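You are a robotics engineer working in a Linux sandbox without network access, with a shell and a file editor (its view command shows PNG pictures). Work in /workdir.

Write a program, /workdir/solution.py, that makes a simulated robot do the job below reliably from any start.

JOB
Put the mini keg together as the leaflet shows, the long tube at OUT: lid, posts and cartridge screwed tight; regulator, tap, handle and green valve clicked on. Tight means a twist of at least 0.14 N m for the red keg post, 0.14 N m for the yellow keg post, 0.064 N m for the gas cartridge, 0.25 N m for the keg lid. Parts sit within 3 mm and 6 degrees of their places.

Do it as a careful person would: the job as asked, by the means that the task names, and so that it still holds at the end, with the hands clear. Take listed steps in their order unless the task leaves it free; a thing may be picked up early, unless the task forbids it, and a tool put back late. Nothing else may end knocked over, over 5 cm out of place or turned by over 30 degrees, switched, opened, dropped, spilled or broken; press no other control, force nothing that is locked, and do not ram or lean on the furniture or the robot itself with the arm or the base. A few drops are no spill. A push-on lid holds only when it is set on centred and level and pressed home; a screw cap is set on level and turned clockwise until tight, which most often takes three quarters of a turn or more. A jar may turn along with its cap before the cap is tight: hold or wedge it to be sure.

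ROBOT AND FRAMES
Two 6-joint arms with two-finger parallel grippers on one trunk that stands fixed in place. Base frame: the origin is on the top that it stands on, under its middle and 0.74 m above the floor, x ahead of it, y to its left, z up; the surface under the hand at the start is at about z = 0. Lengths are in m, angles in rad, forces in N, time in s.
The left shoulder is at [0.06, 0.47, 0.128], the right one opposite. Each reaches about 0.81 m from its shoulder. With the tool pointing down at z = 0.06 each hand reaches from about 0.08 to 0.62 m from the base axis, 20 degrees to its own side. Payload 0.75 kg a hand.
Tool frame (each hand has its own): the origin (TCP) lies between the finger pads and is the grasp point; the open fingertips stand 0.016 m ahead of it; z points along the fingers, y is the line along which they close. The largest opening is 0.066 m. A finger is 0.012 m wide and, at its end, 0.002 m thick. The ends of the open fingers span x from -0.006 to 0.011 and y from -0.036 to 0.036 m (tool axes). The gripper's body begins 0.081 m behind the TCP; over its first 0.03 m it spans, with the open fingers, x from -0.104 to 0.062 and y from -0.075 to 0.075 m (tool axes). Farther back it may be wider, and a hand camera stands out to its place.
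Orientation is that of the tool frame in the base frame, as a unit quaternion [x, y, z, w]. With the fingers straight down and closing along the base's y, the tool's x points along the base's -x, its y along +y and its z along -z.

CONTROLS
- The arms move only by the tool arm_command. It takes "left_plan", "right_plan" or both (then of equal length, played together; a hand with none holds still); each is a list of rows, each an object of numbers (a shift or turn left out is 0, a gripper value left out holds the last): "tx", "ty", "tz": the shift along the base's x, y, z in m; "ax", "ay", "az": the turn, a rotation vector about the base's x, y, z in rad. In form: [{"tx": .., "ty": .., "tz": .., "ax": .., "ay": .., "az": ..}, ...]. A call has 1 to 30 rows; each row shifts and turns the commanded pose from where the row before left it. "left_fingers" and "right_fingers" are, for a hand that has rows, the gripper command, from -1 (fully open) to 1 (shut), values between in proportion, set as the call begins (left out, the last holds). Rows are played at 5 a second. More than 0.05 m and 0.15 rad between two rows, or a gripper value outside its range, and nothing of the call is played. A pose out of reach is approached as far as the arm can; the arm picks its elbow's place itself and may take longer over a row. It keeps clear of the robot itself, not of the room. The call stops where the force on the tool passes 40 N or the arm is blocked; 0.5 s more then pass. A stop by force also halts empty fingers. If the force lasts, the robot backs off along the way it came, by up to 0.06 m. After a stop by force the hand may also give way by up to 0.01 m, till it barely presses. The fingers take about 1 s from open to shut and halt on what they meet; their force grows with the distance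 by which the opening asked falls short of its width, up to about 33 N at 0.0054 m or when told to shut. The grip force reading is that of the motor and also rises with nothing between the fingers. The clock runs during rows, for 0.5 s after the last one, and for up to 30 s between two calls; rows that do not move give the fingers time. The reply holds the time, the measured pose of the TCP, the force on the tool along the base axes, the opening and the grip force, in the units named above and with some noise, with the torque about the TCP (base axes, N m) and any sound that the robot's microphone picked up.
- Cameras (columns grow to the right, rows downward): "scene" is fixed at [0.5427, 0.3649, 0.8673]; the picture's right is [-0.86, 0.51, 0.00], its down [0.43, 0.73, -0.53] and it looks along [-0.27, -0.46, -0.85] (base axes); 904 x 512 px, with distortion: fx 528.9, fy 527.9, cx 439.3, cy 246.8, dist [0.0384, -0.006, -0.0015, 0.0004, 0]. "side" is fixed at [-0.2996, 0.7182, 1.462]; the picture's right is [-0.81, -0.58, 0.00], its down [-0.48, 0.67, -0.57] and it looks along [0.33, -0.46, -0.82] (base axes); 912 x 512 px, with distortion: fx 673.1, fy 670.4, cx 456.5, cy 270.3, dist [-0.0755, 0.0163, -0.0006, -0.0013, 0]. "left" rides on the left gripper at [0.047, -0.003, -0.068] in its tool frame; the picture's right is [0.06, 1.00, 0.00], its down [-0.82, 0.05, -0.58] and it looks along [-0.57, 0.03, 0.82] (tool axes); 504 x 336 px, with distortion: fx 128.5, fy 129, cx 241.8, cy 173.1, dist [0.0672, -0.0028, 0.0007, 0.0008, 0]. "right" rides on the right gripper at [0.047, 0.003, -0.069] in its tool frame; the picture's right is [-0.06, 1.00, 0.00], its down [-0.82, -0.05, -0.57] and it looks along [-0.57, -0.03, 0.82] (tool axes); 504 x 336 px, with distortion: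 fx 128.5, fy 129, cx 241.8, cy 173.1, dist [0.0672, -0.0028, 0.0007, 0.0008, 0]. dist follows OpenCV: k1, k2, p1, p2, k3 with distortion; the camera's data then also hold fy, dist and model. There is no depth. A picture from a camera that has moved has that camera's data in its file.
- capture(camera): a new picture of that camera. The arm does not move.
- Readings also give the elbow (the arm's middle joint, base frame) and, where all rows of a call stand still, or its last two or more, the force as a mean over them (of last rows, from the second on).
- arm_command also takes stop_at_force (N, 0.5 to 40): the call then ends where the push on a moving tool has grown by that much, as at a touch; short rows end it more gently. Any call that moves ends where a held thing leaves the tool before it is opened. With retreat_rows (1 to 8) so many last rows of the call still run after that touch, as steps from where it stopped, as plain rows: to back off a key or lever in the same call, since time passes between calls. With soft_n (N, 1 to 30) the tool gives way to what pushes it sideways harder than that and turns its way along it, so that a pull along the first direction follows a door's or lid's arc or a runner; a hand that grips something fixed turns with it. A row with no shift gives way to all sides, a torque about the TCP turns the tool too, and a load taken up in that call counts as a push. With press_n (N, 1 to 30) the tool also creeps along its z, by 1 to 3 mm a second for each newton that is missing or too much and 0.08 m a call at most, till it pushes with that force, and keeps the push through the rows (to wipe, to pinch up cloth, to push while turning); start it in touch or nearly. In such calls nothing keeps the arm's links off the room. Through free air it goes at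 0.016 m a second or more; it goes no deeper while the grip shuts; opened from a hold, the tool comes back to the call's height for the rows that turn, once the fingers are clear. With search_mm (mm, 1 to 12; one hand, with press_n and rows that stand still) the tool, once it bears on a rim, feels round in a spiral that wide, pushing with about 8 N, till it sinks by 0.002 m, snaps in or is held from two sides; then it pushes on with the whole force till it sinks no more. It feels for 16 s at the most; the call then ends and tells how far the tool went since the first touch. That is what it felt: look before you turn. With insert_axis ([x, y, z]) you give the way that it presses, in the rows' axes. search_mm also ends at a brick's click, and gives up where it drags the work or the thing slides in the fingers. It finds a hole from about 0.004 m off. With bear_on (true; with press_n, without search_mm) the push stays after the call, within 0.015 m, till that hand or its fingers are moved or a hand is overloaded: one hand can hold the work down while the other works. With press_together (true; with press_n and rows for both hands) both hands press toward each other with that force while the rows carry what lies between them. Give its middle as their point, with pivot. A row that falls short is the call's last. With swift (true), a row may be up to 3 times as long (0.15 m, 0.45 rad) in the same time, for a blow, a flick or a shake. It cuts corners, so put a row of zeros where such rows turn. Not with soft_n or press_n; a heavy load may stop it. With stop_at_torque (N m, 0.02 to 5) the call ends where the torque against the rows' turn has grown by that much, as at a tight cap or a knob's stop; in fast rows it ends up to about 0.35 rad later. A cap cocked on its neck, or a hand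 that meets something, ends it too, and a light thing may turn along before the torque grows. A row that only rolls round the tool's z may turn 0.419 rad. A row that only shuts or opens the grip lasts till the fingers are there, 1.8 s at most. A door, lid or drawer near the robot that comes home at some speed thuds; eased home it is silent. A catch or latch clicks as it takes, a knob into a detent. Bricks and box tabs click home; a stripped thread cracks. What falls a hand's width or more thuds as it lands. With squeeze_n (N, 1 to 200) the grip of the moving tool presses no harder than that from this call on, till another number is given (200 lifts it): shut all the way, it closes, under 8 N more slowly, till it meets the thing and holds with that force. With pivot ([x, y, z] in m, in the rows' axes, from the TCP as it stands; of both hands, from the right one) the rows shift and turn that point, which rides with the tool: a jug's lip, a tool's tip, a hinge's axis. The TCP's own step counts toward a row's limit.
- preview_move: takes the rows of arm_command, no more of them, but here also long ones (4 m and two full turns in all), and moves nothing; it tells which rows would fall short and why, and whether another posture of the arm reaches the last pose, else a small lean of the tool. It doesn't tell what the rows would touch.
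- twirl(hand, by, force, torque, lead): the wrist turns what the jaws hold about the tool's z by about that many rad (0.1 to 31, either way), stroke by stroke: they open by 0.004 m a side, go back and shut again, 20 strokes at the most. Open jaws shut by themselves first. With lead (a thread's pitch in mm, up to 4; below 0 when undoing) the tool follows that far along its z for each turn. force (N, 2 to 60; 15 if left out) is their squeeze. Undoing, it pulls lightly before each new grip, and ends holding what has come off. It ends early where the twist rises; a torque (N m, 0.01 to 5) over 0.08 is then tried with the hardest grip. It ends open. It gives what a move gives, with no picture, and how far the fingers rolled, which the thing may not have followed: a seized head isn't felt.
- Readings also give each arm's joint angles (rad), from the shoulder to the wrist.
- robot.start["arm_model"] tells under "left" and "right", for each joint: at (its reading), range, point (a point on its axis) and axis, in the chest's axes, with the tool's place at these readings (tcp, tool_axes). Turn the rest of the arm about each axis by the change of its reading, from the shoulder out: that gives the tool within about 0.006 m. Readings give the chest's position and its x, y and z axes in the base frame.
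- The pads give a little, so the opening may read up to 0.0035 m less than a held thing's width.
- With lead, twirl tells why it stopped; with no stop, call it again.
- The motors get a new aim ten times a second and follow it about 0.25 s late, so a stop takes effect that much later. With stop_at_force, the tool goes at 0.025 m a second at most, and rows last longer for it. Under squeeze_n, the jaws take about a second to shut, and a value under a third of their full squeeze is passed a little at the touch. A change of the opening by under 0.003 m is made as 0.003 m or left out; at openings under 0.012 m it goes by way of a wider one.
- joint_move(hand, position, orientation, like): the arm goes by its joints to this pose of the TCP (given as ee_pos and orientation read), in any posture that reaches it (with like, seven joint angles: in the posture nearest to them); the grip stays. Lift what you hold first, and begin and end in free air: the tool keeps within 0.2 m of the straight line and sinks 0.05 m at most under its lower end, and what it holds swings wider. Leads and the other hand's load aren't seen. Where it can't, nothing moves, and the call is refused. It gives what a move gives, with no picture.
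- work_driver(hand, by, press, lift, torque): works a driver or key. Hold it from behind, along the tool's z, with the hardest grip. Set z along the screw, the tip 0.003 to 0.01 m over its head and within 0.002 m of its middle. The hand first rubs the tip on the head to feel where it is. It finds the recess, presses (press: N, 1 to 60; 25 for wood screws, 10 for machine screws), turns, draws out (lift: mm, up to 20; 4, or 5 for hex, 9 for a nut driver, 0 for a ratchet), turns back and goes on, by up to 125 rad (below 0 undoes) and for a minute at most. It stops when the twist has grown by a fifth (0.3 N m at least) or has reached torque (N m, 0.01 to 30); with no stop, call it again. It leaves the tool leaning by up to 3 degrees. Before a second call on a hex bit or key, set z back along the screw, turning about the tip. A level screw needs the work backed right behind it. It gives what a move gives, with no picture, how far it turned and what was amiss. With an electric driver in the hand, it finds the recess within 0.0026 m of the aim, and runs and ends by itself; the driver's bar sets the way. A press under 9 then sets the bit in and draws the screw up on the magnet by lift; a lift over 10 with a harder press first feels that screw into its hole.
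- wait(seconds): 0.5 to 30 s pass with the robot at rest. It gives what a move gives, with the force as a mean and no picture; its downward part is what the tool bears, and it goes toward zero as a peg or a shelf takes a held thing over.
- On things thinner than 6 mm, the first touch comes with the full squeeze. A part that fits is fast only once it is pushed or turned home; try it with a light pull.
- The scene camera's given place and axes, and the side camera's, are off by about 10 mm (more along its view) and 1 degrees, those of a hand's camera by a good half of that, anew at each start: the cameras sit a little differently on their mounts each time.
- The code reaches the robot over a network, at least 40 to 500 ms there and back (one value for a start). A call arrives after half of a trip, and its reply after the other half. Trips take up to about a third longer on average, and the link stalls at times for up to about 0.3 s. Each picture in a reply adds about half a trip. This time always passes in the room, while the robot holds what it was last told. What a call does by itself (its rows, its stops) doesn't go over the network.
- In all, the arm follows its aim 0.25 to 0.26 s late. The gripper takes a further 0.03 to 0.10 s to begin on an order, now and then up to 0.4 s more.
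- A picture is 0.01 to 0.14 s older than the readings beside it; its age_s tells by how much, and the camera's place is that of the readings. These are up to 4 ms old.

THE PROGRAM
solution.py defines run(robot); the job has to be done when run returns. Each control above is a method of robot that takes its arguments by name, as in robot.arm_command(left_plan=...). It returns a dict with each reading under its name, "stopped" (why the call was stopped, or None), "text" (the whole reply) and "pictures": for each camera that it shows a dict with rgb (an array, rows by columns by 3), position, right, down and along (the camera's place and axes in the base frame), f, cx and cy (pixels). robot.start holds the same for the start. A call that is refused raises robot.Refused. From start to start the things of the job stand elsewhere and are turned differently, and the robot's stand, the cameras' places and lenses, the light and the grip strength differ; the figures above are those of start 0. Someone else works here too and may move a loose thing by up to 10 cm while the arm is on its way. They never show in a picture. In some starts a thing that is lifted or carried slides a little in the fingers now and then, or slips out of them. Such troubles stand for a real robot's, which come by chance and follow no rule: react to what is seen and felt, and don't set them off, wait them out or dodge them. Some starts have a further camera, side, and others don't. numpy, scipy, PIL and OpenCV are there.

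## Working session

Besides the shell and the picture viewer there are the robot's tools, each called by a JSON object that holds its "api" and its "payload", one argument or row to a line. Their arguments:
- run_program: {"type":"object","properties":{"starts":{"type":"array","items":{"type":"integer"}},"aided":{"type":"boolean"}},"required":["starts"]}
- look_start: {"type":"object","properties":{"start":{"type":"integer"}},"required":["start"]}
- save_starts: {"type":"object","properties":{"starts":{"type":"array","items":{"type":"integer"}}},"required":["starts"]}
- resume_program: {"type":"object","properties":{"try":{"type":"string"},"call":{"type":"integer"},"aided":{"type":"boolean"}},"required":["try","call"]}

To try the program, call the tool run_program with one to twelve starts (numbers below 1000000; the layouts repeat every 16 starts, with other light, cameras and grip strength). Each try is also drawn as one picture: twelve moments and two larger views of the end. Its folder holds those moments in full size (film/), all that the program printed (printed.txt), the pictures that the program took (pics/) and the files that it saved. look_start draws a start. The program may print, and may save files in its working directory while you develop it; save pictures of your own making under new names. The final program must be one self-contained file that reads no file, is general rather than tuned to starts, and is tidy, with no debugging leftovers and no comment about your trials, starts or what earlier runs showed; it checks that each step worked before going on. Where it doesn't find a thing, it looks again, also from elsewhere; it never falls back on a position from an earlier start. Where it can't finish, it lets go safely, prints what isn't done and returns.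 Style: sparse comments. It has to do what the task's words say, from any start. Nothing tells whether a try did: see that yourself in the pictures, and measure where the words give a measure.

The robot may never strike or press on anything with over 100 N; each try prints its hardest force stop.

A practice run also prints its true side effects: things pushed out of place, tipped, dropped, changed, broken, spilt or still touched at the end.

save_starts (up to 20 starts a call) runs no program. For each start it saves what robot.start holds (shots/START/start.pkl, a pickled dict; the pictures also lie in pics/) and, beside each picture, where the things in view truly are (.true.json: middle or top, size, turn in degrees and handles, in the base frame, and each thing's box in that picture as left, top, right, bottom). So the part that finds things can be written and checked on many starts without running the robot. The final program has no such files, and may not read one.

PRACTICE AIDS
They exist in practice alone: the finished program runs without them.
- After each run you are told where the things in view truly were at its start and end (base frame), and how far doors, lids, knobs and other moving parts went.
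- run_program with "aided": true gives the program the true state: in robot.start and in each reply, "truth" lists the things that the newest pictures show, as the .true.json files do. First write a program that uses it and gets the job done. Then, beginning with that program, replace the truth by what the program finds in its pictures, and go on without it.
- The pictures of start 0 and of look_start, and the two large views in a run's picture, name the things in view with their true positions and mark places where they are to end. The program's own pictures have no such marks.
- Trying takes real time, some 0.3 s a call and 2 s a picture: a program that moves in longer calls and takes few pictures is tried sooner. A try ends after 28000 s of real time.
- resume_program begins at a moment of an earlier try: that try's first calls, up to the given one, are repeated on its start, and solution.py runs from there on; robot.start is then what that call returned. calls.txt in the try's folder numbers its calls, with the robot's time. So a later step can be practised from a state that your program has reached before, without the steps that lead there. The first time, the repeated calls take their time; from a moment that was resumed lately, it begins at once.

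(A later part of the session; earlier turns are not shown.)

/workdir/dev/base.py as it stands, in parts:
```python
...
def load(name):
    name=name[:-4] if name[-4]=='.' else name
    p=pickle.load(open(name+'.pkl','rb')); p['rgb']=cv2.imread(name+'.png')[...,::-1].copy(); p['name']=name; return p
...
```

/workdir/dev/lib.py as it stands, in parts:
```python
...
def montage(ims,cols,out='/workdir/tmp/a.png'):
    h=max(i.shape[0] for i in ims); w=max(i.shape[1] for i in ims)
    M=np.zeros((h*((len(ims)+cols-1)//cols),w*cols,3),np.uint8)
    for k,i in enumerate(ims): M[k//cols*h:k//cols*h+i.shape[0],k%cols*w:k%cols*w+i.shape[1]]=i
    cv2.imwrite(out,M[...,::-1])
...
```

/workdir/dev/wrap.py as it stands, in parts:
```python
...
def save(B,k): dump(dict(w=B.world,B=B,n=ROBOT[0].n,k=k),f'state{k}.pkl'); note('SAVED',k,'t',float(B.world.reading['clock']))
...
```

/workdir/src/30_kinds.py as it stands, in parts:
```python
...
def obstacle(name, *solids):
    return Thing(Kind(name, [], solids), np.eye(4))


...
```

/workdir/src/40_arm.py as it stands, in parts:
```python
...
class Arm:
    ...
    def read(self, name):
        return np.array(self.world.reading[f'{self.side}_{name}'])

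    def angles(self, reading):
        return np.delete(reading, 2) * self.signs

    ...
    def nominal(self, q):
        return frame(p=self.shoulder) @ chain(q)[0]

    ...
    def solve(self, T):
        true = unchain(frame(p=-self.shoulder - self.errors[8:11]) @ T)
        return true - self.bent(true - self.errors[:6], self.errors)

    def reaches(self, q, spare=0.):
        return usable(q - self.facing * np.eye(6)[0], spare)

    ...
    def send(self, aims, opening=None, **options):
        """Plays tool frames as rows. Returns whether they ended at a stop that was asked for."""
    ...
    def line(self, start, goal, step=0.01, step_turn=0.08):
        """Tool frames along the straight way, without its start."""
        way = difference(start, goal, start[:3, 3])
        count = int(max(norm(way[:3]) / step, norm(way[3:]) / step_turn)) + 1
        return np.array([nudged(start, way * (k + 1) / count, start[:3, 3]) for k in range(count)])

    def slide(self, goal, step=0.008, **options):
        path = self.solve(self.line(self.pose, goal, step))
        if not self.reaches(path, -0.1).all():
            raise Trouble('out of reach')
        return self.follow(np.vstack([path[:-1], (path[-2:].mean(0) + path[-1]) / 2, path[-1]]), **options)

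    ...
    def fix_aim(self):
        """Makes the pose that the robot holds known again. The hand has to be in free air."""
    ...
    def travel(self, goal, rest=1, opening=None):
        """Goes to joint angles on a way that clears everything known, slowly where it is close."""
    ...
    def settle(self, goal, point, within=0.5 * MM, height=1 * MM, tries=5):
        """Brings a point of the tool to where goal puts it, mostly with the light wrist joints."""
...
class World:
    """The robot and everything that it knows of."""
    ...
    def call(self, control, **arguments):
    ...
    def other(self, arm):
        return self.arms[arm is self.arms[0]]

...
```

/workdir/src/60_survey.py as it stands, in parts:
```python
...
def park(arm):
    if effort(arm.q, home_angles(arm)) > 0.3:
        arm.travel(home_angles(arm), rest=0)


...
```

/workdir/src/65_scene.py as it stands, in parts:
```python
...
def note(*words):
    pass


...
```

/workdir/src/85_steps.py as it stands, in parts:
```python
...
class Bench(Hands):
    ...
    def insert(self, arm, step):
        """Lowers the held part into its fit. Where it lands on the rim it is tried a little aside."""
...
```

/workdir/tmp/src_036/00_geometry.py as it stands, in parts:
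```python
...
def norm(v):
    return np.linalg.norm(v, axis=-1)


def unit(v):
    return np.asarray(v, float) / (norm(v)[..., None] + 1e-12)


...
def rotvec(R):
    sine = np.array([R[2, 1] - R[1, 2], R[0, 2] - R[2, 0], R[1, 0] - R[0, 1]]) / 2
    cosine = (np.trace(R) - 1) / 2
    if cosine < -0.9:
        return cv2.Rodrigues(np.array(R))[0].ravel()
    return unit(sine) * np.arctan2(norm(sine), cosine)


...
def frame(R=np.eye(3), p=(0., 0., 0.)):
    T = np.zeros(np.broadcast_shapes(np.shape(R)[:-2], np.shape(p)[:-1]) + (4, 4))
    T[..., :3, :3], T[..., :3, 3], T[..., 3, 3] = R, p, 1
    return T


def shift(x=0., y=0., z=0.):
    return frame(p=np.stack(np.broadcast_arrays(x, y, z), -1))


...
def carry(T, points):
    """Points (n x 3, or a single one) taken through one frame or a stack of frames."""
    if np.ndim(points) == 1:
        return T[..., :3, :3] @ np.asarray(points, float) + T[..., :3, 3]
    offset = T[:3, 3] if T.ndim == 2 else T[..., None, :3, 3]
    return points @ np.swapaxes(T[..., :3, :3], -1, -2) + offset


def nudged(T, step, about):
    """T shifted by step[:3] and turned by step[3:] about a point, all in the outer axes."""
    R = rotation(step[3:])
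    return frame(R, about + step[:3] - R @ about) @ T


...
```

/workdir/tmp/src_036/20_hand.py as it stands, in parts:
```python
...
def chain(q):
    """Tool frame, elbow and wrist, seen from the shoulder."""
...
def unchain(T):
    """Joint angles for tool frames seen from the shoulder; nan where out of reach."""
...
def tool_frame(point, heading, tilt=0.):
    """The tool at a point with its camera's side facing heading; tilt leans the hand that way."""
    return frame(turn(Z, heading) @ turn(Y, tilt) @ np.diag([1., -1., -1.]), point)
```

View /workdir/tmp/a.png

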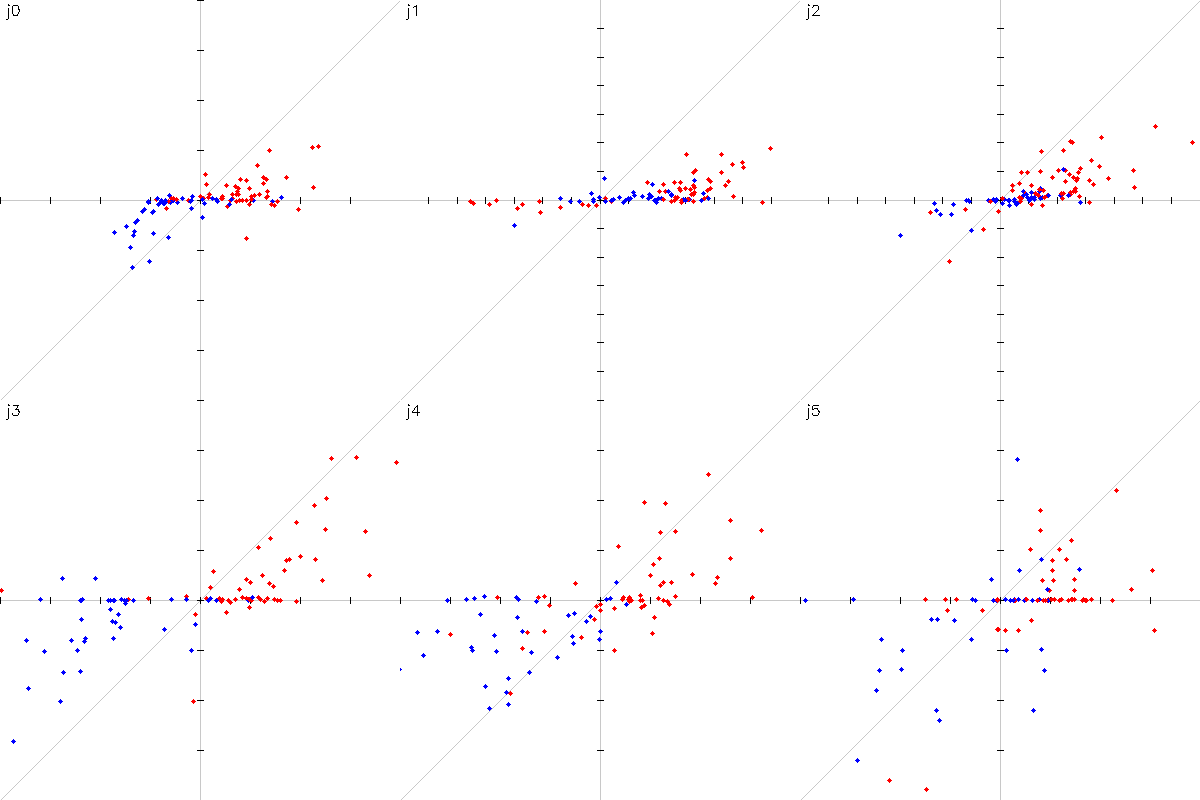

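```bash
cd /workdir; cat > solution.py <<'E'
import sys; sys.path.insert(0,'/workdir/dev')
from wrap import *
@guarded
def run(robot):
    w=World(robot); arm=w.arms[0]
    T=tool_frame(np.array([.33,-.12,.2]),-2.2,.6); q=arm.solve(T); note(q*1e3)
    arm.travel(q,3); arm.fix_aim(); D=[]
    base=unchain(frame(p=-arm.shoulder)@arm.aim)
    def go(a,rows=2):
        arm.send([arm.nominal(a)]*rows); D.append(np.r_[a,arm.angles(arm.read('joint angles')),arm.read('ee_pos')])
    for k in range(10): go(base)
    for j,st in ((4,1.5),(3,1.5),(5,1.5),(0,1),(2,2),(1,3)):
        for k in [*range(1,15),*range(13,-15,-1),*range(-13,1)]: go(base+np.eye(6)[j]*k*st*1e-3)
    np.save('D.npy',D)
E
```

```text
(no output)
```

{"api": "run_program", "payload": {
  "starts": [56]
}}

```text
start 56: the program ran to its end; ended at 374 s after 349 calls; force stops 0; side effects: none; picture: runs/042_start56/film.png
truly, at the start (base frame, m): mini keg middle [0.298, -0.06, 0.063], turned -90.0 degrees; short dip tube middle [0.382, 0.251, 0.018], turned 178.0 degrees; long dip tube middle [0.398, 0.204, 0.057], turned -90.0 degrees; poppet valve middle [0.455, 0.159, 0.013], turned -173.0 degrees; poppet valve middle [0.22, 0.249, 0.013], turned -154.0 degrees; lid gasket middle [0.111, -0.182, 0.003], turned 105.0 degrees; keg lid middle [0.402, -0.304, 0.007], turned -91.0 degrees; relief valve middle [0.42, -0.031, 0.009], turned 125.0 degrees; red keg post middle [0.33, 0.116, 0.013], turned -22.0 degrees; yellow keg post middle [0.175, -0.091, 0.013], turned 109.0 degrees; gas regulator middle [0.279, 0.265, 0.014], turned 32.0 degrees; tap coupler middle [0.401, -0.401, 0.01], turned -153.0 degrees; tap handle middle [0.234, -0.264, 0.011], turned -38.0 degrees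; gas cartridge middle [0.132, 0.214, 0.009], turned 161.0 degrees; cartridge block middle [0.218, 0.15, 0.015], turned -90.0 degrees; tube block middle [0.398, 0.15, 0.011], turned -90.0 degrees
truly, at the end (base frame, m): mini keg middle [0.298, -0.06, 0.063], turned -90.0 degrees; short dip tube middle [0.382, 0.251, 0.018], turned 178.0 degrees; long dip tube middle [0.398, 0.204, 0.057], turned -90.0 degrees; poppet valve middle [0.455, 0.159, 0.013], turned -173.0 degrees; poppet valve middle [0.22, 0.249, 0.013], turned -154.0 degrees; lid gasket middle [0.111, -0.182, 0.003], turned 105.0 degrees; keg lid middle [0.402, -0.304, 0.007], turned -91.0 degrees; relief valve middle [0.42, -0.031, 0.009], turned 125.0 degrees; red keg post middle [0.33, 0.116, 0.013], turned -22.0 degrees; yellow keg post middle [0.175, -0.091, 0.013], turned 109.0 degrees; gas regulator middle [0.279, 0.265, 0.014], turned 32.0 degrees; tap coupler middle [0.401, -0.401, 0.01], turned -153.0 degrees; tap handle middle [0.234, -0.264, 0.011], turned -38.0 degrees; gas cartridge middle [0.132, 0.214, 0.009], turned 161.0 degrees; valve block middle [0.428, -0.2, 0.008], turned -90.0 degrees; cartridge block middle [0.218, 0.15, 0.015], turned -90.0 degrees
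```

```bash
cd /workdir; cat runs/042_start56/log.txt; cat > tmp/j3.py <<'E'
import sys; sys.path.insert(0,'/workdir/dev')
from lib import *
D=np.load(sys.argv[1]); A=(D[:,:6]-D[0,:6])*1e3; Q=(D[:,6:12]-D[0,6:12])*1e3
im=np.full((1080,1400,3),255,np.uint8); s=1400/len(D)
for j in range(6):
    y=90+180*j; k=2 if j in(1,2) else 3.5
    cv2.line(im,(0,y),(1400,y),(200,200,200)); cv2.putText(im,f'j{j}',(5,y-60),0,.5,(0,0,0))
    for V,c in((A,(0,0,255)),(Q,(255,0,0))): cv2.polylines(im,[np.c_[np.arange(len(D))*s,y-V[:,j]*k].astype(np.int32)],False,c)
montage([im],1)
E
python tmp/j3.py runs/042_start56/D.npy
```

```text
   0 [904.2 -75.1 1870.5 31.1 746.8 -53.7]
```

View /workdir/tmp/a.png

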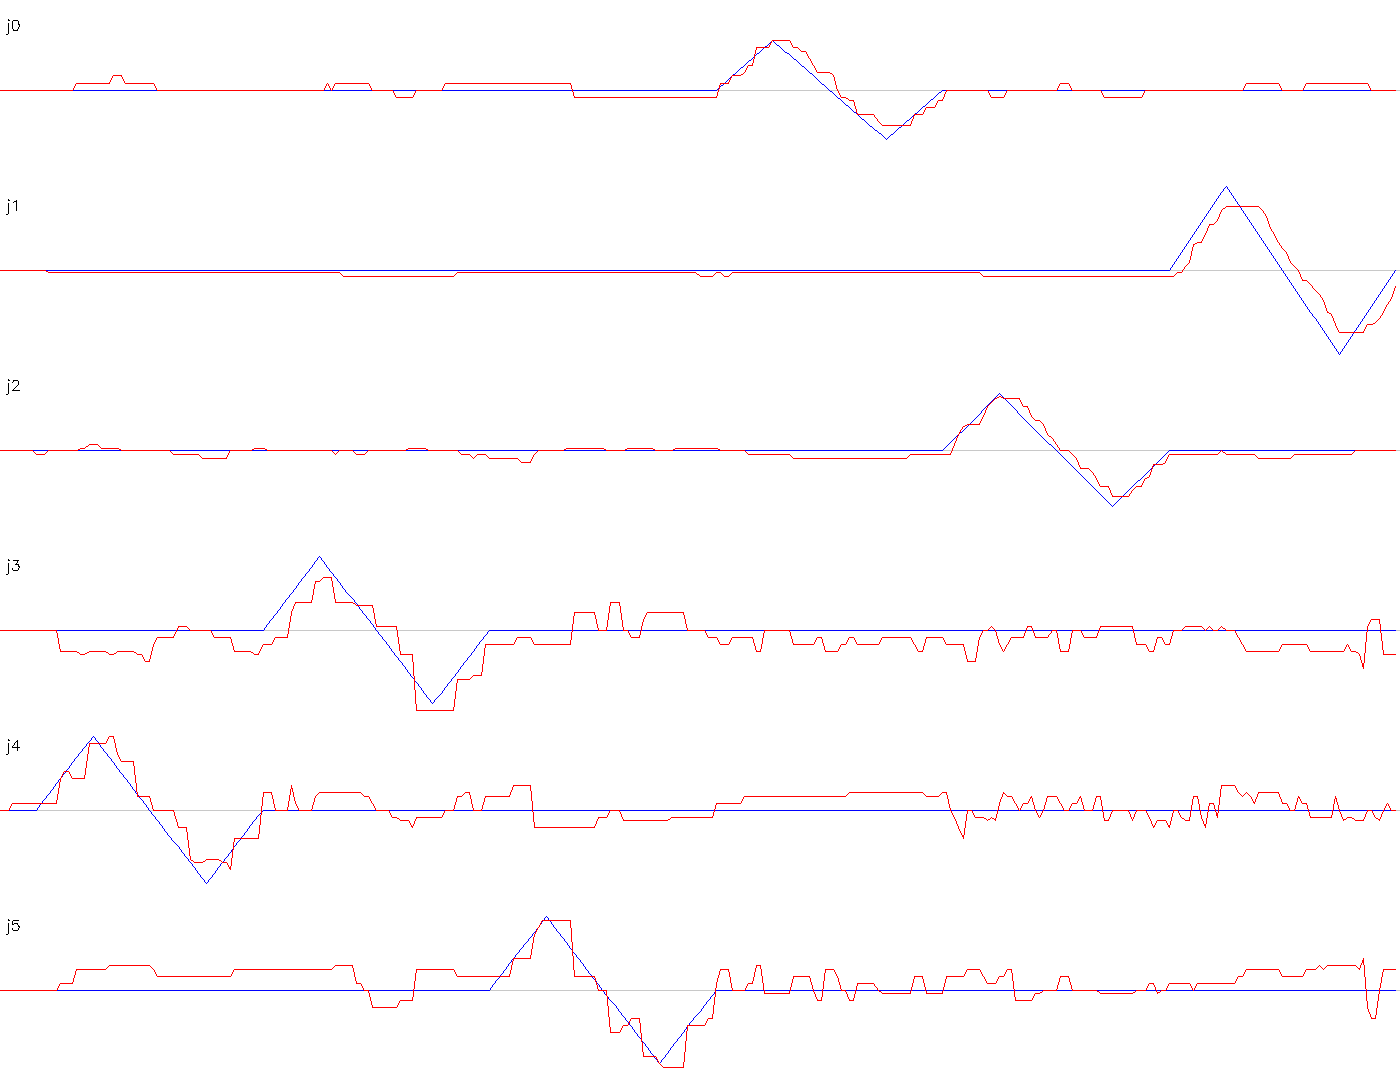

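```bash
cd /workdir; cat > tmp/j4.py <<'E'
import sys; sys.path.insert(0,'/workdir/dev')
from lib import *
D=np.load(sys.argv[1]); TA=chain(D[:,:6])[0]; TQ=chain(D[:,6:12])[0]
A=np.c_[(TA[:,:3,3]-TA[0,:3,3])*1e3*4,[rotvec(T[:3,:3]@TA[0,:3,:3].T)*1e3 for T in TA]]
Q=np.c_[(D[:,12:]-D[0,12:])*1e3*4,[rotvec(T[:3,:3]@TQ[0,:3,:3].T)*1e3 for T in TQ]]
n=225
im=np.full((1080,1400,3),255,np.uint8); s=1400/n
for j in range(6):
    y=90+180*j; k=3.5
    cv2.line(im,(0,y),(1400,y),(200,200,200)); cv2.putText(im,['x','y','z','rx','ry','rz'][j],(5,y-60),0,.5,(0,0,0))
    for V,c in((A,(0,0,255)),(Q,(255,0,0))): cv2.polylines(im,[np.c_[np.arange(n)*s,y-V[:n,j]*k].astype(np.int32)],False,c)
montage([im],1)
for i in range(10,40): print((D[i,6:12]-D[0,6:12]).round(3)*1e3,(Q[i,:3]/4).round(1),(A[i,:3]/4).round(1))
E
python tmp/j4.py runs/042_start56/D.npy
```

```text
[ 0.  0. -2.  0.  2.  0.] [0.2 0.  0.5] [-0.2 -0.2 -0.2]
[ 0.  0. -2.  0.  2.  0.] [0.2 0.  0.5] [-0.3 -0.4 -0.3]
[ 0. -1.  0.  0.  2.  0.] [0.2 0.  0.5] [-0.5 -0.6 -0.5]
[ 0. -1.  0.  0.  2.  0.] [ 0.1 -0.1  0.4] [-0.6 -0.8 -0.7]
[ 0. -1.  0.  0.  2.  0.] [ 0.1 -0.1  0.3] [-0.8 -0.9 -0.9]
[ 0. -1.  0. -6.  9.  2.] [-0.4 -1.4 -0.7] [-0.9 -1.1 -1. ]
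[ 0. -1.  0. -6. 11.  2.] [-0.5 -1.4 -0.7] [-1.1 -1.3 -1.2]
[ 0. -1.  0. -6. 11.  2.] [-0.5 -1.4 -0.8] [-1.3 -1.5 -1.4]
[ 0. -1.  0. -6.  9.  2.] [-0.5 -1.5 -0.8] [-1.4 -1.7 -1.5]
[ 2. -1.  0. -6.  9.  6.] [-0.9 -1.3 -0.9] [-1.6 -1.9 -1.7]
[ 2. -1.  1. -7.  9.  6.] [-0.9 -1.4 -1. ] [-1.7 -2.1 -1.9]
[ 2. -1.  1. -7.  9.  6.] [-1.  -1.6 -1.1] [-1.9 -2.3 -2.1]
[ 2. -1.  3. -6. 19.  6.] [-2.3 -3.  -2.6] [-2.  -2.5 -2.2]
[ 2. -1.  3. -6. 19.  6.] [-2.3 -3.  -2.6] [-2.2 -2.7 -2.4]
[ 2. -1.  3. -6. 19.  6.] [-2.3 -3.  -2.6] [-2.  -2.5 -2.2]
[ 2. -1.  1. -6. 19.  6.] [-2.4 -3.  -2.5] [-1.9 -2.3 -2.1]
[ 2. -1.  1. -6. 19.  6.] [-2.4 -2.9 -2.4] [-1.7 -2.1 -1.9]
[ 2. -1.  1. -7. 21.  7.] [-2.7 -2.7 -2.3] [-1.6 -1.9 -1.7]
[ 4. -1.  1. -7. 21.  7.] [-2.7 -2.7 -2.1] [-1.4 -1.7 -1.5]
[ 4. -1.  1. -6. 16.  7.] [-1.8 -2.  -1.1] [-1.3 -1.5 -1.4]
[ 4. -1.  0. -6. 14.  7.] [-1.7 -2.  -1. ] [-1.1 -1.3 -1.2]
[ 2. -1.  0. -6. 14.  7.] [-1.6 -1.9 -0.9] [-0.9 -1.1 -1. ]
[ 2. -1.  0. -6. 14.  7.] [-1.6 -1.9 -0.8] [-0.8 -0.9 -0.9]
[ 2. -1.  0. -6. 14.  7.] [-1.5 -1.9 -0.7] [-0.6 -0.8 -0.7]
[ 2. -1.  0. -7.  4.  7.] [-0.5 -0.2  0.2] [-0.5 -0.6 -0.5]
[ 2. -1.  0. -7.  4.  7.] [-0.4 -0.3  0.1] [-0.3 -0.4 -0.3]
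[ 2. -1.  0. -9.  4.  7.] [-0.3 -0.4  0.2] [-0.2 -0.2 -0.2]
[ 2. -1.  0. -9.  4.  7.] [-0.2 -0.3  0.3] [0. 0. 0.]
[ 2. -1.  0. -4.  0.  6.] [-0.3  0.8  0.9] [0.2 0.2 0.2]
[ 0. -1.  0. -2.  0.  4.] [0.2 0.4 1. ] [0.3 0.4 0.3]
```

View /workdir/tmp/a.png

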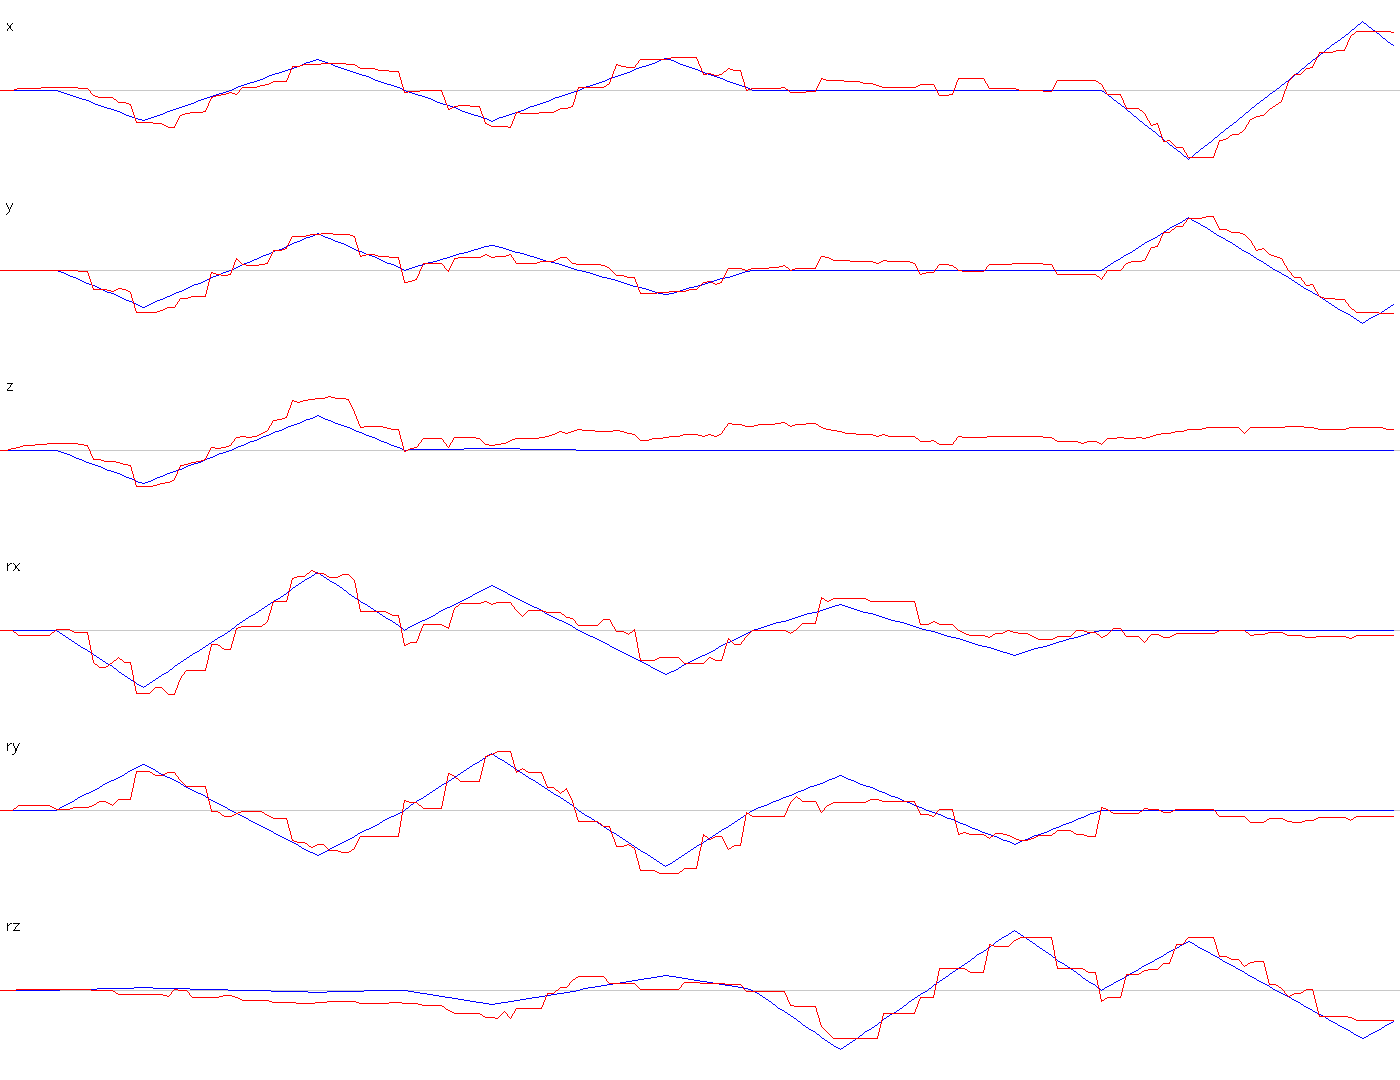

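```bash
cd /workdir; cat > solution.py <<'E'
import sys; sys.path.insert(0,'/workdir/dev')
from wrap import *
@guarded
def run(robot):
    w=World(robot); arm=w.arms[0]
    T=tool_frame(np.array([.33,-.12,.2]),-2.2,.6); q=arm.solve(T); note(q*1e3)
    arm.travel(q,3); arm.fix_aim(); D=[]; base=arm.aim
    def rec(): D.append(np.r_[unchain(frame(p=-arm.shoulder)@arm.aim),arm.angles(arm.read('joint angles')),arm.read('ee_pos'),w.reading['clock']])
    def go(T,rows=1): arm.send([T]*rows); rec()
    for k in range(3): go(base)
    ramp_=[*range(1,21),*range(19,-1,-1)]
    for j,st in ((3,1.5),(4,1.5),(5,1.5),(0,.3),(1,.3),(2,-.4)):
        for k in ramp_: go(nudged(base,np.eye(6)[j]*k*st*1e-3,base[:3,3]))
    b=unchain(frame(p=-arm.shoulder)@base)
    for j in (4,3):
      for k in ramp_:
        T=arm.nominal(b+np.eye(6)[j]*k*1.5e-3); v=rotvec(T[:3,:3])
        w.call('joint_move',hand='right',position=T[:3,3].tolist(),orientation=np.r_[unit(v)*np.sin(norm(v)/2),np.cos(norm(v)/2)].tolist(),like=arm.read('joint angles').tolist()); arm.aim=T; rec()
    for k in range(5): go(arm.aim)
    np.save('D.npy',D)
E
sed -i 's/D\[:,12:\]-D\[0,12:\]/D[:,12:15]-D[0,12:15]/; s/^n=225/n=len(D)/; /^for i in range(10,40)/d' tmp/j4.py
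```

```text
(no output)
```

{"api": "run_program", "payload": {
  "starts": [56]
}}

```text
start 56: the program ran to its end; ended at 290 s after 331 calls; force stops 0; side effects: none; picture: runs/043_start56/film.png
truly, at the start (base frame, m): mini keg middle [0.298, -0.06, 0.063], turned -90.0 degrees; short dip tube middle [0.382, 0.251, 0.018], turned 178.0 degrees; long dip tube middle [0.398, 0.204, 0.057], turned -90.0 degrees; poppet valve middle [0.455, 0.159, 0.013], turned -173.0 degrees; poppet valve middle [0.22, 0.249, 0.013], turned -154.0 degrees; lid gasket middle [0.111, -0.182, 0.003], turned 105.0 degrees; keg lid middle [0.402, -0.304, 0.007], turned -91.0 degrees; relief valve middle [0.42, -0.031, 0.009], turned 125.0 degrees; red keg post middle [0.33, 0.116, 0.013], turned -22.0 degrees; yellow keg post middle [0.175, -0.091, 0.013], turned 109.0 degrees; gas regulator middle [0.279, 0.265, 0.014], turned 32.0 degrees; tap coupler middle [0.401, -0.401, 0.01], turned -153.0 degrees; tap handle middle [0.234, -0.264, 0.011], turned -38.0 degrees; gas cartridge middle [0.132, 0.214, 0.009], turned 161.0 degrees; cartridge block middle [0.218, 0.15, 0.015], turned -90.0 degrees; tube block middle [0.398, 0.15, 0.011], turned -90.0 degrees
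truly, at the end (base frame, m): mini keg middle [0.298, -0.06, 0.063], turned -90.0 degrees; short dip tube middle [0.382, 0.251, 0.018], turned 178.0 degrees; long dip tube middle [0.398, 0.204, 0.057], turned -90.0 degrees; poppet valve middle [0.455, 0.159, 0.013], turned -173.0 degrees; poppet valve middle [0.22, 0.249, 0.013], turned -154.0 degrees; lid gasket middle [0.111, -0.182, 0.003], turned 105.0 degrees; keg lid middle [0.402, -0.304, 0.007], turned -91.0 degrees; relief valve middle [0.42, -0.031, 0.009], turned 125.0 degrees; red keg post middle [0.33, 0.116, 0.013], turned -22.0 degrees; yellow keg post middle [0.175, -0.091, 0.013], turned 109.0 degrees; gas regulator middle [0.279, 0.265, 0.014], turned 32.0 degrees; tap coupler middle [0.401, -0.401, 0.01], turned -153.0 degrees; tap handle middle [0.234, -0.264, 0.011], turned -38.0 degrees; gas cartridge middle [0.132, 0.214, 0.009], turned 161.0 degrees; valve block middle [0.428, -0.2, 0.008], turned -90.0 degrees; cartridge block middle [0.218, 0.15, 0.015], turned -90.0 degrees
```

```bash
cd /workdir; cat runs/043_start56/log.txt; python tmp/j3.py runs/043_start56/D.npy; cp tmp/a.png tmp/b.png; python tmp/j4.py runs/043_start56/D.npy; python -c "
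import numpy as np; D=np.load('runs/043_start56/D.npy'); print(np.diff(D[:,-1])[[5,6,250,251,252,300]])"
```

```text
   0 [904.2 -75.1 1870.5 31.1 746.8 -53.7]
[0.9 0.8 0.9 0.8 0.9 0.9]
```

View /workdir/tmp/b.png

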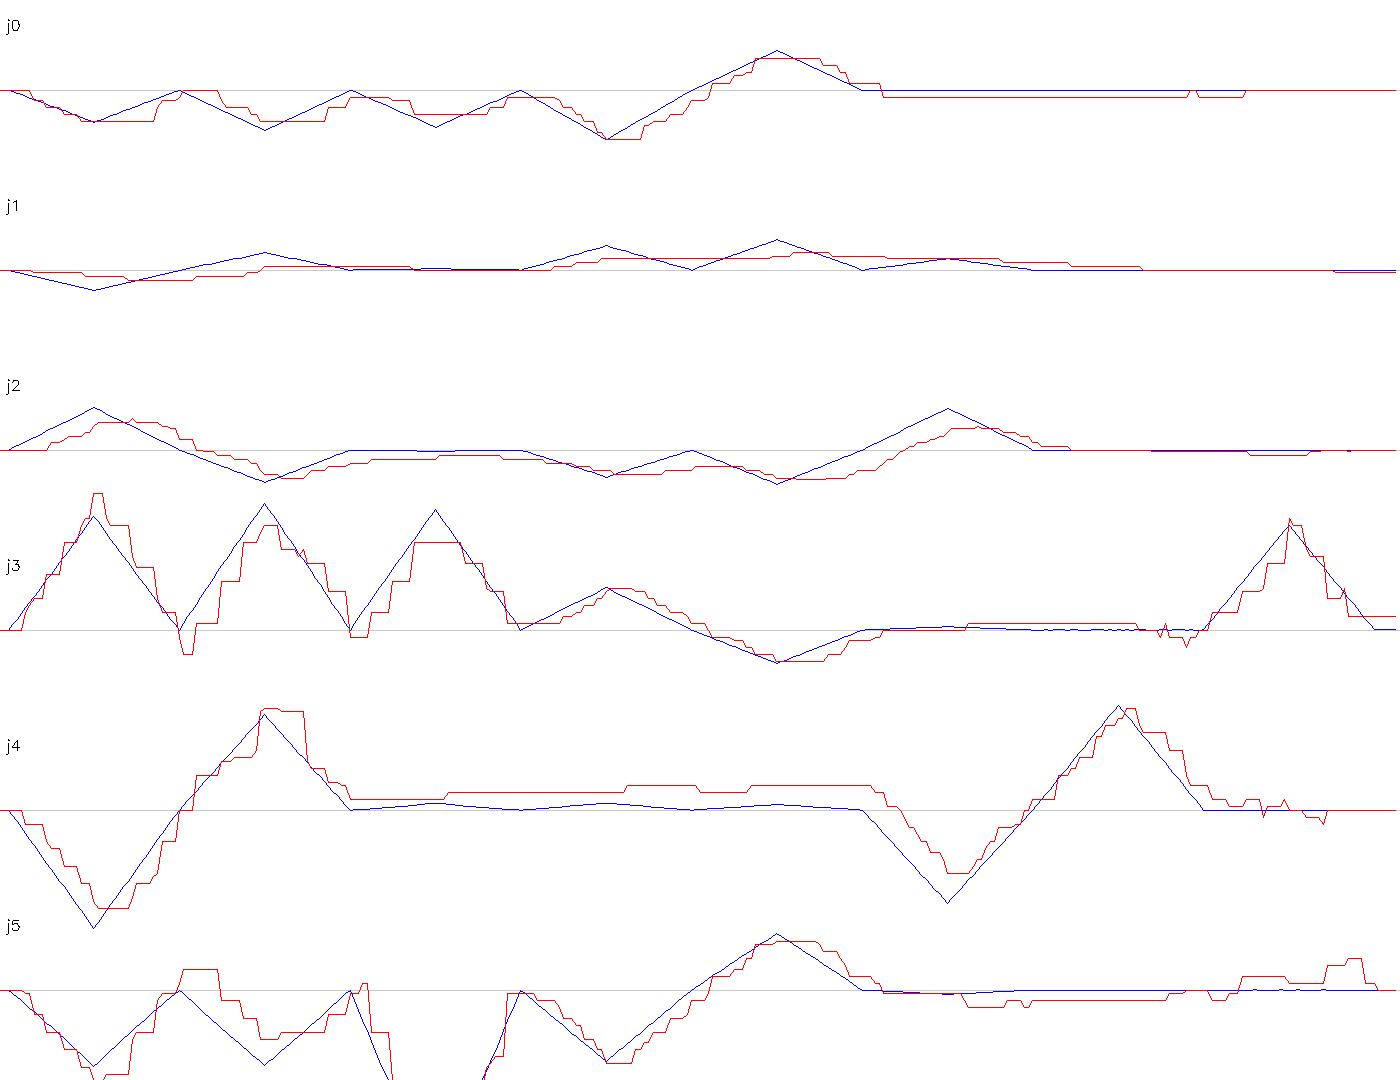

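```bash
cd /workdir; cat > tmp/j5.py <<'E'
import sys; sys.path.insert(0,'/workdir/dev')
from lib import *
from scipy.spatial.transform import Rotation as Ro
sets=[np.load('runs/042_start56/D.npy'),np.load('runs/043_start56/D.npy')[:243]]
def ortho(M):
    u,_,v=np.linalg.svd(M); return u@v
def score(qz):
    tot=[]
    for D in sets:
        T=chain(D[:,:6])[0].copy(); T[:,:3,:3]=qz(T[:,:3,:3]); A=unchain(T)[:,3:]; Q=D[:,9:12]
        out=[A[0]]
        for a in A[1:]: out.append(np.clip(out[-1],a-.002,a+.002))
        e=np.array(out)-Q; tot.append(e-e.mean(0))
    return np.vstack(tot).std(0)*1e3
print('none',score(lambda R:R))
res=[]
perms=[Ro.from_matrix(M) for M in Ro.create_group('O').as_matrix()]
for step in (.002,.0025,.004,.005,.008,.00873,.01,.02,1/127,1/255,2/255,1/256,1/128):
    r=lambda x:np.round(x/step)*step
    res.append((score(lambda R:ortho(r(R))),'matrix',step))
    for i,P in enumerate(perms):
        res.append((score(lambda R:(Ro.from_quat(r((Ro.from_matrix(R)*P).as_quat()))*P.inv()).as_matrix()),'quat',step,i))
        res.append((score(lambda R:(Ro.from_rotvec(r((Ro.from_matrix(R)*P).as_rotvec()))*P.inv()).as_matrix()),'rotvec',step,i))
        res.append((score(lambda R:(Ro.from_euler('xyz',r((Ro.from_matrix(R)*P).as_euler('xyz')))*P.inv()).as_matrix()),'euler',step,i))
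res.sort(key=lambda r:np.nan_to_num(r[0].sum(),nan=99))
for r in res[:6]: print(r)
D=sets[1]
for i in range(3,63): print(i,((D[i,3:6]-D[0,3:6])*1e3).round(1),((D[i,9:12]-D[0,9:12])*1e3).round(),end=' | ' if i%3!=2 else '\n')
E
python tmp/j5.py 2>&1 | grep -v Warn
```

```text
none [3.6837 3.3916 4.1653]
(array([3.5073, 3.3497, 4.0198]), 'rotvec', 0.002, 0)
(array([3.4763, 3.3866, 4.0166]), 'rotvec', 0.002, 10)
(array([3.4637, 3.4457, 3.9729]), 'matrix', 0.004)
(array([3.5412, 3.3589, 4.0329]), 'rotvec', 0.0025, 10)
(array([3.5525, 3.385 , 4.0197]), 'euler', 0.002, 4)
(array([3.5391, 3.4202, 3.9991]), 'euler', 0.002, 23)
3 [ 1.6 -1.7 -1. ] [0. 0. 0.] | 4 [ 3.1 -3.4 -2.1] [0. 0. 0.] | 5 [ 4.7 -5.1 -3.1] [0. 0. 0.]
6 [ 6.3 -6.8 -4.1] [ 5. -4. -1.] | 7 [ 7.9 -8.5 -5.2] [ 7. -4. -1.] | 8 [  9.5 -10.2  -6.2] [ 9. -4. -7.]
9 [ 11.1 -11.9  -7.3] [ 9. -4. -7.] | 10 [ 12.7 -13.6  -8.4] [ 9. -4. -7.] | 11 [ 14.3 -15.2  -9.5] [ 16.  -9. -12.]
12 [ 15.9 -16.9 -10.5] [ 16. -11. -12.] | 13 [ 17.6 -18.6 -11.6] [ 16. -11. -12.] | 14 [ 19.2 -20.3 -12.7] [ 16. -11. -12.]
15 [ 20.9 -22.  -13.8] [ 25. -16. -17.] | 16 [ 22.5 -23.7 -15. ] [ 25. -16. -17.] | 17 [ 24.2 -25.4 -16.1] [ 25. -16. -17.]
18 [ 25.8 -27.1 -17.2] [ 25. -16. -17.] | 19 [ 27.5 -28.7 -18.3] [ 30. -21. -22.] | 20 [ 29.2 -30.4 -19.5] [ 32. -21. -22.]
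21 [ 30.9 -32.1 -20.6] [ 32. -21. -22.] | 22 [ 32.6 -33.8 -21.8] [ 39. -26. -26.] | 23 [ 30.9 -32.1 -20.6] [ 39. -28. -26.]
24 [ 29.2 -30.4 -19.5] [ 39. -28. -26.] | 25 [ 27.5 -28.7 -18.3] [ 32. -28. -24.] | 26 [ 25.8 -27.1 -17.2] [ 30. -28. -24.]
27 [ 24.2 -25.4 -16.1] [ 30. -28. -24.] | 28 [ 22.5 -23.7 -15. ] [ 30. -28. -24.] | 29 [ 20.9 -22.  -13.8] [ 30. -28. -24.]
30 [ 19.2 -20.3 -12.7] [ 30. -28. -24.] | 31 [ 17.6 -18.6 -11.6] [ 21. -25. -14.] | 32 [ 15.9 -16.9 -10.5] [ 18. -21. -12.]
33 [ 14.3 -15.2  -9.5] [ 18. -21. -12.] | 34 [ 12.7 -13.6  -8.4] [ 18. -21. -12.] | 35 [ 11.1 -11.9  -7.3] [ 18. -21. -12.]
36 [  9.5 -10.2  -6.2] [ 18. -19. -12.] | 37 [ 7.9 -8.5 -5.2] [  9. -18.  -3.] | 38 [ 6.3 -6.8 -4.1] [ 5. -9. -1.]
39 [ 4.7 -5.1 -3.1] [ 5. -9. -1.] | 40 [ 3.1 -3.4 -2.1] [ 5. -9. -1.] | 41 [ 1.6 -1.7 -1. ] [ 5. -9. -1.]
42 [0. 0. 0.] [-2.  0.  2.] | 43 [ 1.9  1.3 -1.1] [-7.  0.  6.] | 44 [ 3.7  2.7 -2.3] [-7.  0.  6.]
45 [ 5.6  4.1 -3.4] [-7.  0.  6.] | 46 [ 7.4  5.4 -4.5] [ 2. 10.  6.] | 47 [ 9.3  6.8 -5.6] [ 2. 10.  6.]
48 [11.1  8.1 -6.7] [ 2. 10.  6.] | 49 [12.9  9.5 -7.8] [ 2. 10.  6.] | 50 [14.8 10.8 -8.9] [ 2. 10.  6.]
51 [ 16.6  12.2 -10. ] [ 2. 10.  6.] | 52 [ 18.4  13.5 -11. ] [14. 14. -3.] | 53 [ 20.2  14.9 -12.1] [14. 14. -3.]
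54 [ 22.   16.3 -13.2] [14. 14. -3.] | 55 [ 23.8  17.6 -14.2] [14. 15. -3.] | 56 [ 25.6  19.  -15.3] [14. 15. -3.]
57 [ 27.4  20.4 -16.3] [25. 15. -8.] | 58 [ 29.1  21.7 -17.4] [25. 15. -8.] | 59 [ 30.9  23.1 -18.4] [25. 15. -8.]
60 [ 32.7  24.5 -19.4] [25. 17. -8.] | 61 [ 34.5  25.8 -20.5] [ 28.  28. -14.] | 62 [ 36.2  27.2 -21.5] [ 30.  29. -14.]
```

```bash
cd /workdir; cat > solution.py <<'E'
import sys; sys.path.insert(0,'/workdir/dev')
from wrap import *
@guarded
def run(robot):
    w=World(robot); w.things.append(obstacle('u',box((0,-700,0),(700,700,128)),box((490,-700,0),(700,700,300))))
    park(w.arms[1]); foot=np.array([3,0,30])*MM
    for side,p,head,lean in ((0,(.33,-.12),-2.2,.2),(0,(.42,-.03),-2.2,.9),(0,(.25,-.15),-1.2,.8),(0,(.36,-.1),-2.9,1.2),(1,(.44,-.09),2.2,.9),(1,(.3,0),2.6,.5),(1,(.25,0.03),1.2,.1)):
        arm=w.arms[side]; park(w.other(arm))
        T=tool_frame(np.array([*p,.17]),head,lean)@frame(p=-foot); q=arm.solve(shift(z=.016)@T)
        if not arm.reaches(q): note('unreach',q); continue
        arm.travel(q,2); note('posture',q*10)
        err=lambda z=0:(carry(arm.pose,foot)-carry(T,foot)-UP*z)*1e3
        for rep in range(2):
            T=frame(p=np.r_[w.dice.normal(size=2)*MM,0])@T
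            arm.slide(shift(z=.008)@T,step=.004,rest=2,learn=.5)
            aside=unit(np.cross(UP,T[:3,3]-arm.shoulder))*.0025; out=[]
            for k in range(4):
                aim=frame(p=-err(.0015)*MM)@arm.aim
                arm.send([frame(p=aside+UP*.01)@aim]*2+[shift(z=.005)@aim,aim,aim]); out.append(err(.0015))
            for z in (-.003,-.003,-.005):
                arm.send([shift(z=z)@arm.aim]*2); out.append(err())
            note('A',*out)
        arm.slide(shift(z=.005)@T,step=.004,rest=2); a=arm.settle(shift(z=.003)@T,foot,.3*MM,1.5*MM)
        arm.slide(shift(z=-.002)@T,step=.003,rest=2); note('old',a[:3]*1e3,err())
        arm.slide(shift(z=.02)@T)
E
```

```text
(no output)
```

{"api": "run_program", "payload": {
  "starts": [56]
}}

```text
start 56: the program ran to its end; ended at 269 s after 172 calls; force stops 0; side effects: none; picture: runs/044_start56/film.png
truly, at the start (base frame, m): mini keg middle [0.298, -0.06, 0.063], turned -90.0 degrees; short dip tube middle [0.382, 0.251, 0.018], turned 178.0 degrees; long dip tube middle [0.398, 0.204, 0.057], turned -90.0 degrees; poppet valve middle [0.455, 0.159, 0.013], turned -173.0 degrees; poppet valve middle [0.22, 0.249, 0.013], turned -154.0 degrees; lid gasket middle [0.111, -0.182, 0.003], turned 105.0 degrees; keg lid middle [0.402, -0.304, 0.007], turned -91.0 degrees; relief valve middle [0.42, -0.031, 0.009], turned 125.0 degrees; red keg post middle [0.33, 0.116, 0.013], turned -22.0 degrees; yellow keg post middle [0.175, -0.091, 0.013], turned 109.0 degrees; gas regulator middle [0.279, 0.265, 0.014], turned 32.0 degrees; tap coupler middle [0.401, -0.401, 0.01], turned -153.0 degrees; tap handle middle [0.234, -0.264, 0.011], turned -38.0 degrees; gas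 cartridge middle [0.132, 0.214, 0.009], turned 161.0 degrees; cartridge block middle [0.218, 0.15, 0.015], turned -90.0 degrees; tube block middle [0.398, 0.15, 0.011], turned -90.0 degrees
truly, at the end (base frame, m): mini keg middle [0.298, -0.06, 0.063], turned -90.0 degrees; short dip tube middle [0.382, 0.251, 0.018], turned 178.0 degrees; long dip tube middle [0.398, 0.204, 0.057], turned -90.0 degrees; poppet valve middle [0.455, 0.159, 0.013], turned -173.0 degrees; poppet valve middle [0.22, 0.249, 0.013], turned -154.0 degrees; lid gasket middle [0.111, -0.182, 0.003], turned 105.0 degrees; keg lid middle [0.402, -0.304, 0.007], turned -91.0 degrees; relief valve middle [0.42, -0.031, 0.009], turned 125.0 degrees; red keg post middle [0.33, 0.116, 0.013], turned -22.0 degrees; yellow keg post middle [0.175, -0.091, 0.013], turned 109.0 degrees; gas regulator middle [0.279, 0.265, 0.014], turned 32.0 degrees; tap coupler middle [0.401, -0.401, 0.01], turned -153.0 degrees; tap handle middle [0.234, -0.264, 0.011], turned -38.0 degrees; gas cartridge middle [0.132, 0.214, 0.009], turned 161.0 degrees; cartridge block middle [0.218, 0.15, 0.015], turned -90.0 degrees; tube block middle [0.398, 0.15, 0.011], turned -90.0 degrees
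```

```bash
cd /workdir; cat runs/044_start56/log.txt
```

```text
   4 posture [9.1 1.4 14.5 0.1 13.5 -0.3]
  12 A [-2.3 1.4 3.3] [0.7 0.0 0.6] [-0.1 -0.2 -1.3] [0.1 -0.2 2.0] [-0.3 -0.4 -0.4] [0.7 -0.3 -1.9] [0.4 -1.1 -7.2]
  20 A [-0.3 3.2 5.2] [-0.1 0.3 -3.5] [0.3 0.7 1.2] [0.8 -0.6 -0.6] [0.6 -1.2 -3.1] [1.0 -1.0 -5.4] [0.9 -1.2 -10.4]
  27 old [0.4 0.9 -0.0] [0.4 -0.1 0.4]
  29 posture [8.6 1.5 17.1 1.7 3.9 -2.1]
  37 A [-1.6 1.4 0.1] [-0.3 -0.6 -0.7] [0.9 0.6 1.5] [0.1 -0.6 -2.1] [-0.1 -0.8 -2.3] [-0.1 -1.0 -5.6] [0.1 -1.2 -10.3]
  45 A [-1.0 3.4 10.8] [-0.0 -0.7 2.1] [-0.1 0.1 2.6] [0.5 -0.1 2.3] [0.4 -0.5 2.5] [-0.1 -0.8 0.5] [0.2 -0.5 -3.6]
  48 old [0.1 -0.1 -1.5] [-0.5 -0.3 -1.7]
  50 posture [5.9 -1.5 20.1 8.4 12.1 -16.3]
  58 A [-1.9 0.3 1.2] [0.3 -0.2 -1.1] [-0.4 0.7 -0.6] [-0.1 -0.8 -1.3] [0.4 -1.0 -0.9] [0.3 -1.2 -3.3] [0.8 -0.8 -8.9]
  66 A [-0.0 0.8 8.6] [-0.6 0.0 1.8] [0.1 -0.8 0.0] [0.8 1.2 0.0] [-0.0 0.9 -2.2] [0.1 0.8 -4.4] [0.2 1.0 -9.5]
  73 old [0.2 -0.0 -1.1] [-1.1 -0.9 -1.1]
  75 posture [12.9 0.5 20.6 -14.8 9.4 19.7]
  83 A [-1.6 1.1 0.7] [-0.5 0.2 -0.2] [0.5 -0.5 -0.6] [0.3 -0.5 -0.7] [-0.1 -0.9 -0.7] [0.5 -0.4 -3.4] [0.6 -0.1 -8.8]
  91 A [-1.5 1.9 10.4] [0.1 -0.6 3.8] [0.3 -0.2 -0.0] [-0.5 0.1 -0.4] [-0.7 -0.2 -1.6] [-0.4 0.1 -4.2] [-0.2 0.8 -10.0]
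  98 old [-1.2 -0.1 -0.4] [-0.4 0.1 -2.2]
 101 posture [-9.9 5.2 11.5 0.6 5.8 -0.8]
 109 A [0.2 0.6 2.9] [-0.1 1.1 -1.2] [0.4 -0.0 2.4] [0.6 0.0 0.4] [0.2 0.8 -1.7] [-0.4 0.7 -4.1] [-0.1 0.1 -8.4]
 117 A [3.4 1.5 6.8] [-0.2 1.3 -1.1] [-0.4 -0.3 3.6] [-0.7 0.3 -0.1] [-0.7 -0.1 0.5] [-0.9 0.1 -1.6] [-1.2 -0.1 -3.4]
 121 old [-0.1 0.0 0.6] [-0.6 1.4 -4.1]
 123 posture [-12.3 2.8 13.3 3.4 11.6 -7.6]
 131 A [3.1 0.7 -0.3] [0.2 -0.2 0.2] [-0.5 -0.1 -2.1] [0.1 -0.1 0.3] [0.0 -0.3 -0.7] [-0.1 -0.5 -3.1] [-0.2 0.0 -7.2]
 139 A [-0.8 -1.6 6.0] [-0.2 0.4 -1.7] [0.4 -0.9 3.5] [-0.2 0.9 -2.0] [-0.5 1.2 -3.7] [-0.5 1.1 -5.8] [-0.9 1.8 -11.0]
 146 old [-0.5 -0.0 -0.5] [-0.3 0.0 -3.0]
 148 posture [-11.3 3.8 10.9 -0.7 16.0 8.0]
 156 A [2.6 0.7 1.3] [-0.2 0.4 -2.3] [-0.1 0.2 1.8] [0.0 -0.5 2.4] [-0.2 -0.9 1.8] [-0.2 -1.2 -1.4] [-0.7 -0.2 -8.3]
 164 A [1.3 -2.2 2.2] [0.6 -0.6 -3.9] [-0.7 -0.1 -0.9] [0.1 0.2 -1.3] [0.0 0.3 -3.5] [-0.2 0.9 -7.3] [0.0 0.4 -11.2]
 171 old [0.5 -1.5 1.5] [-0.0 0.2 -1.5]
```

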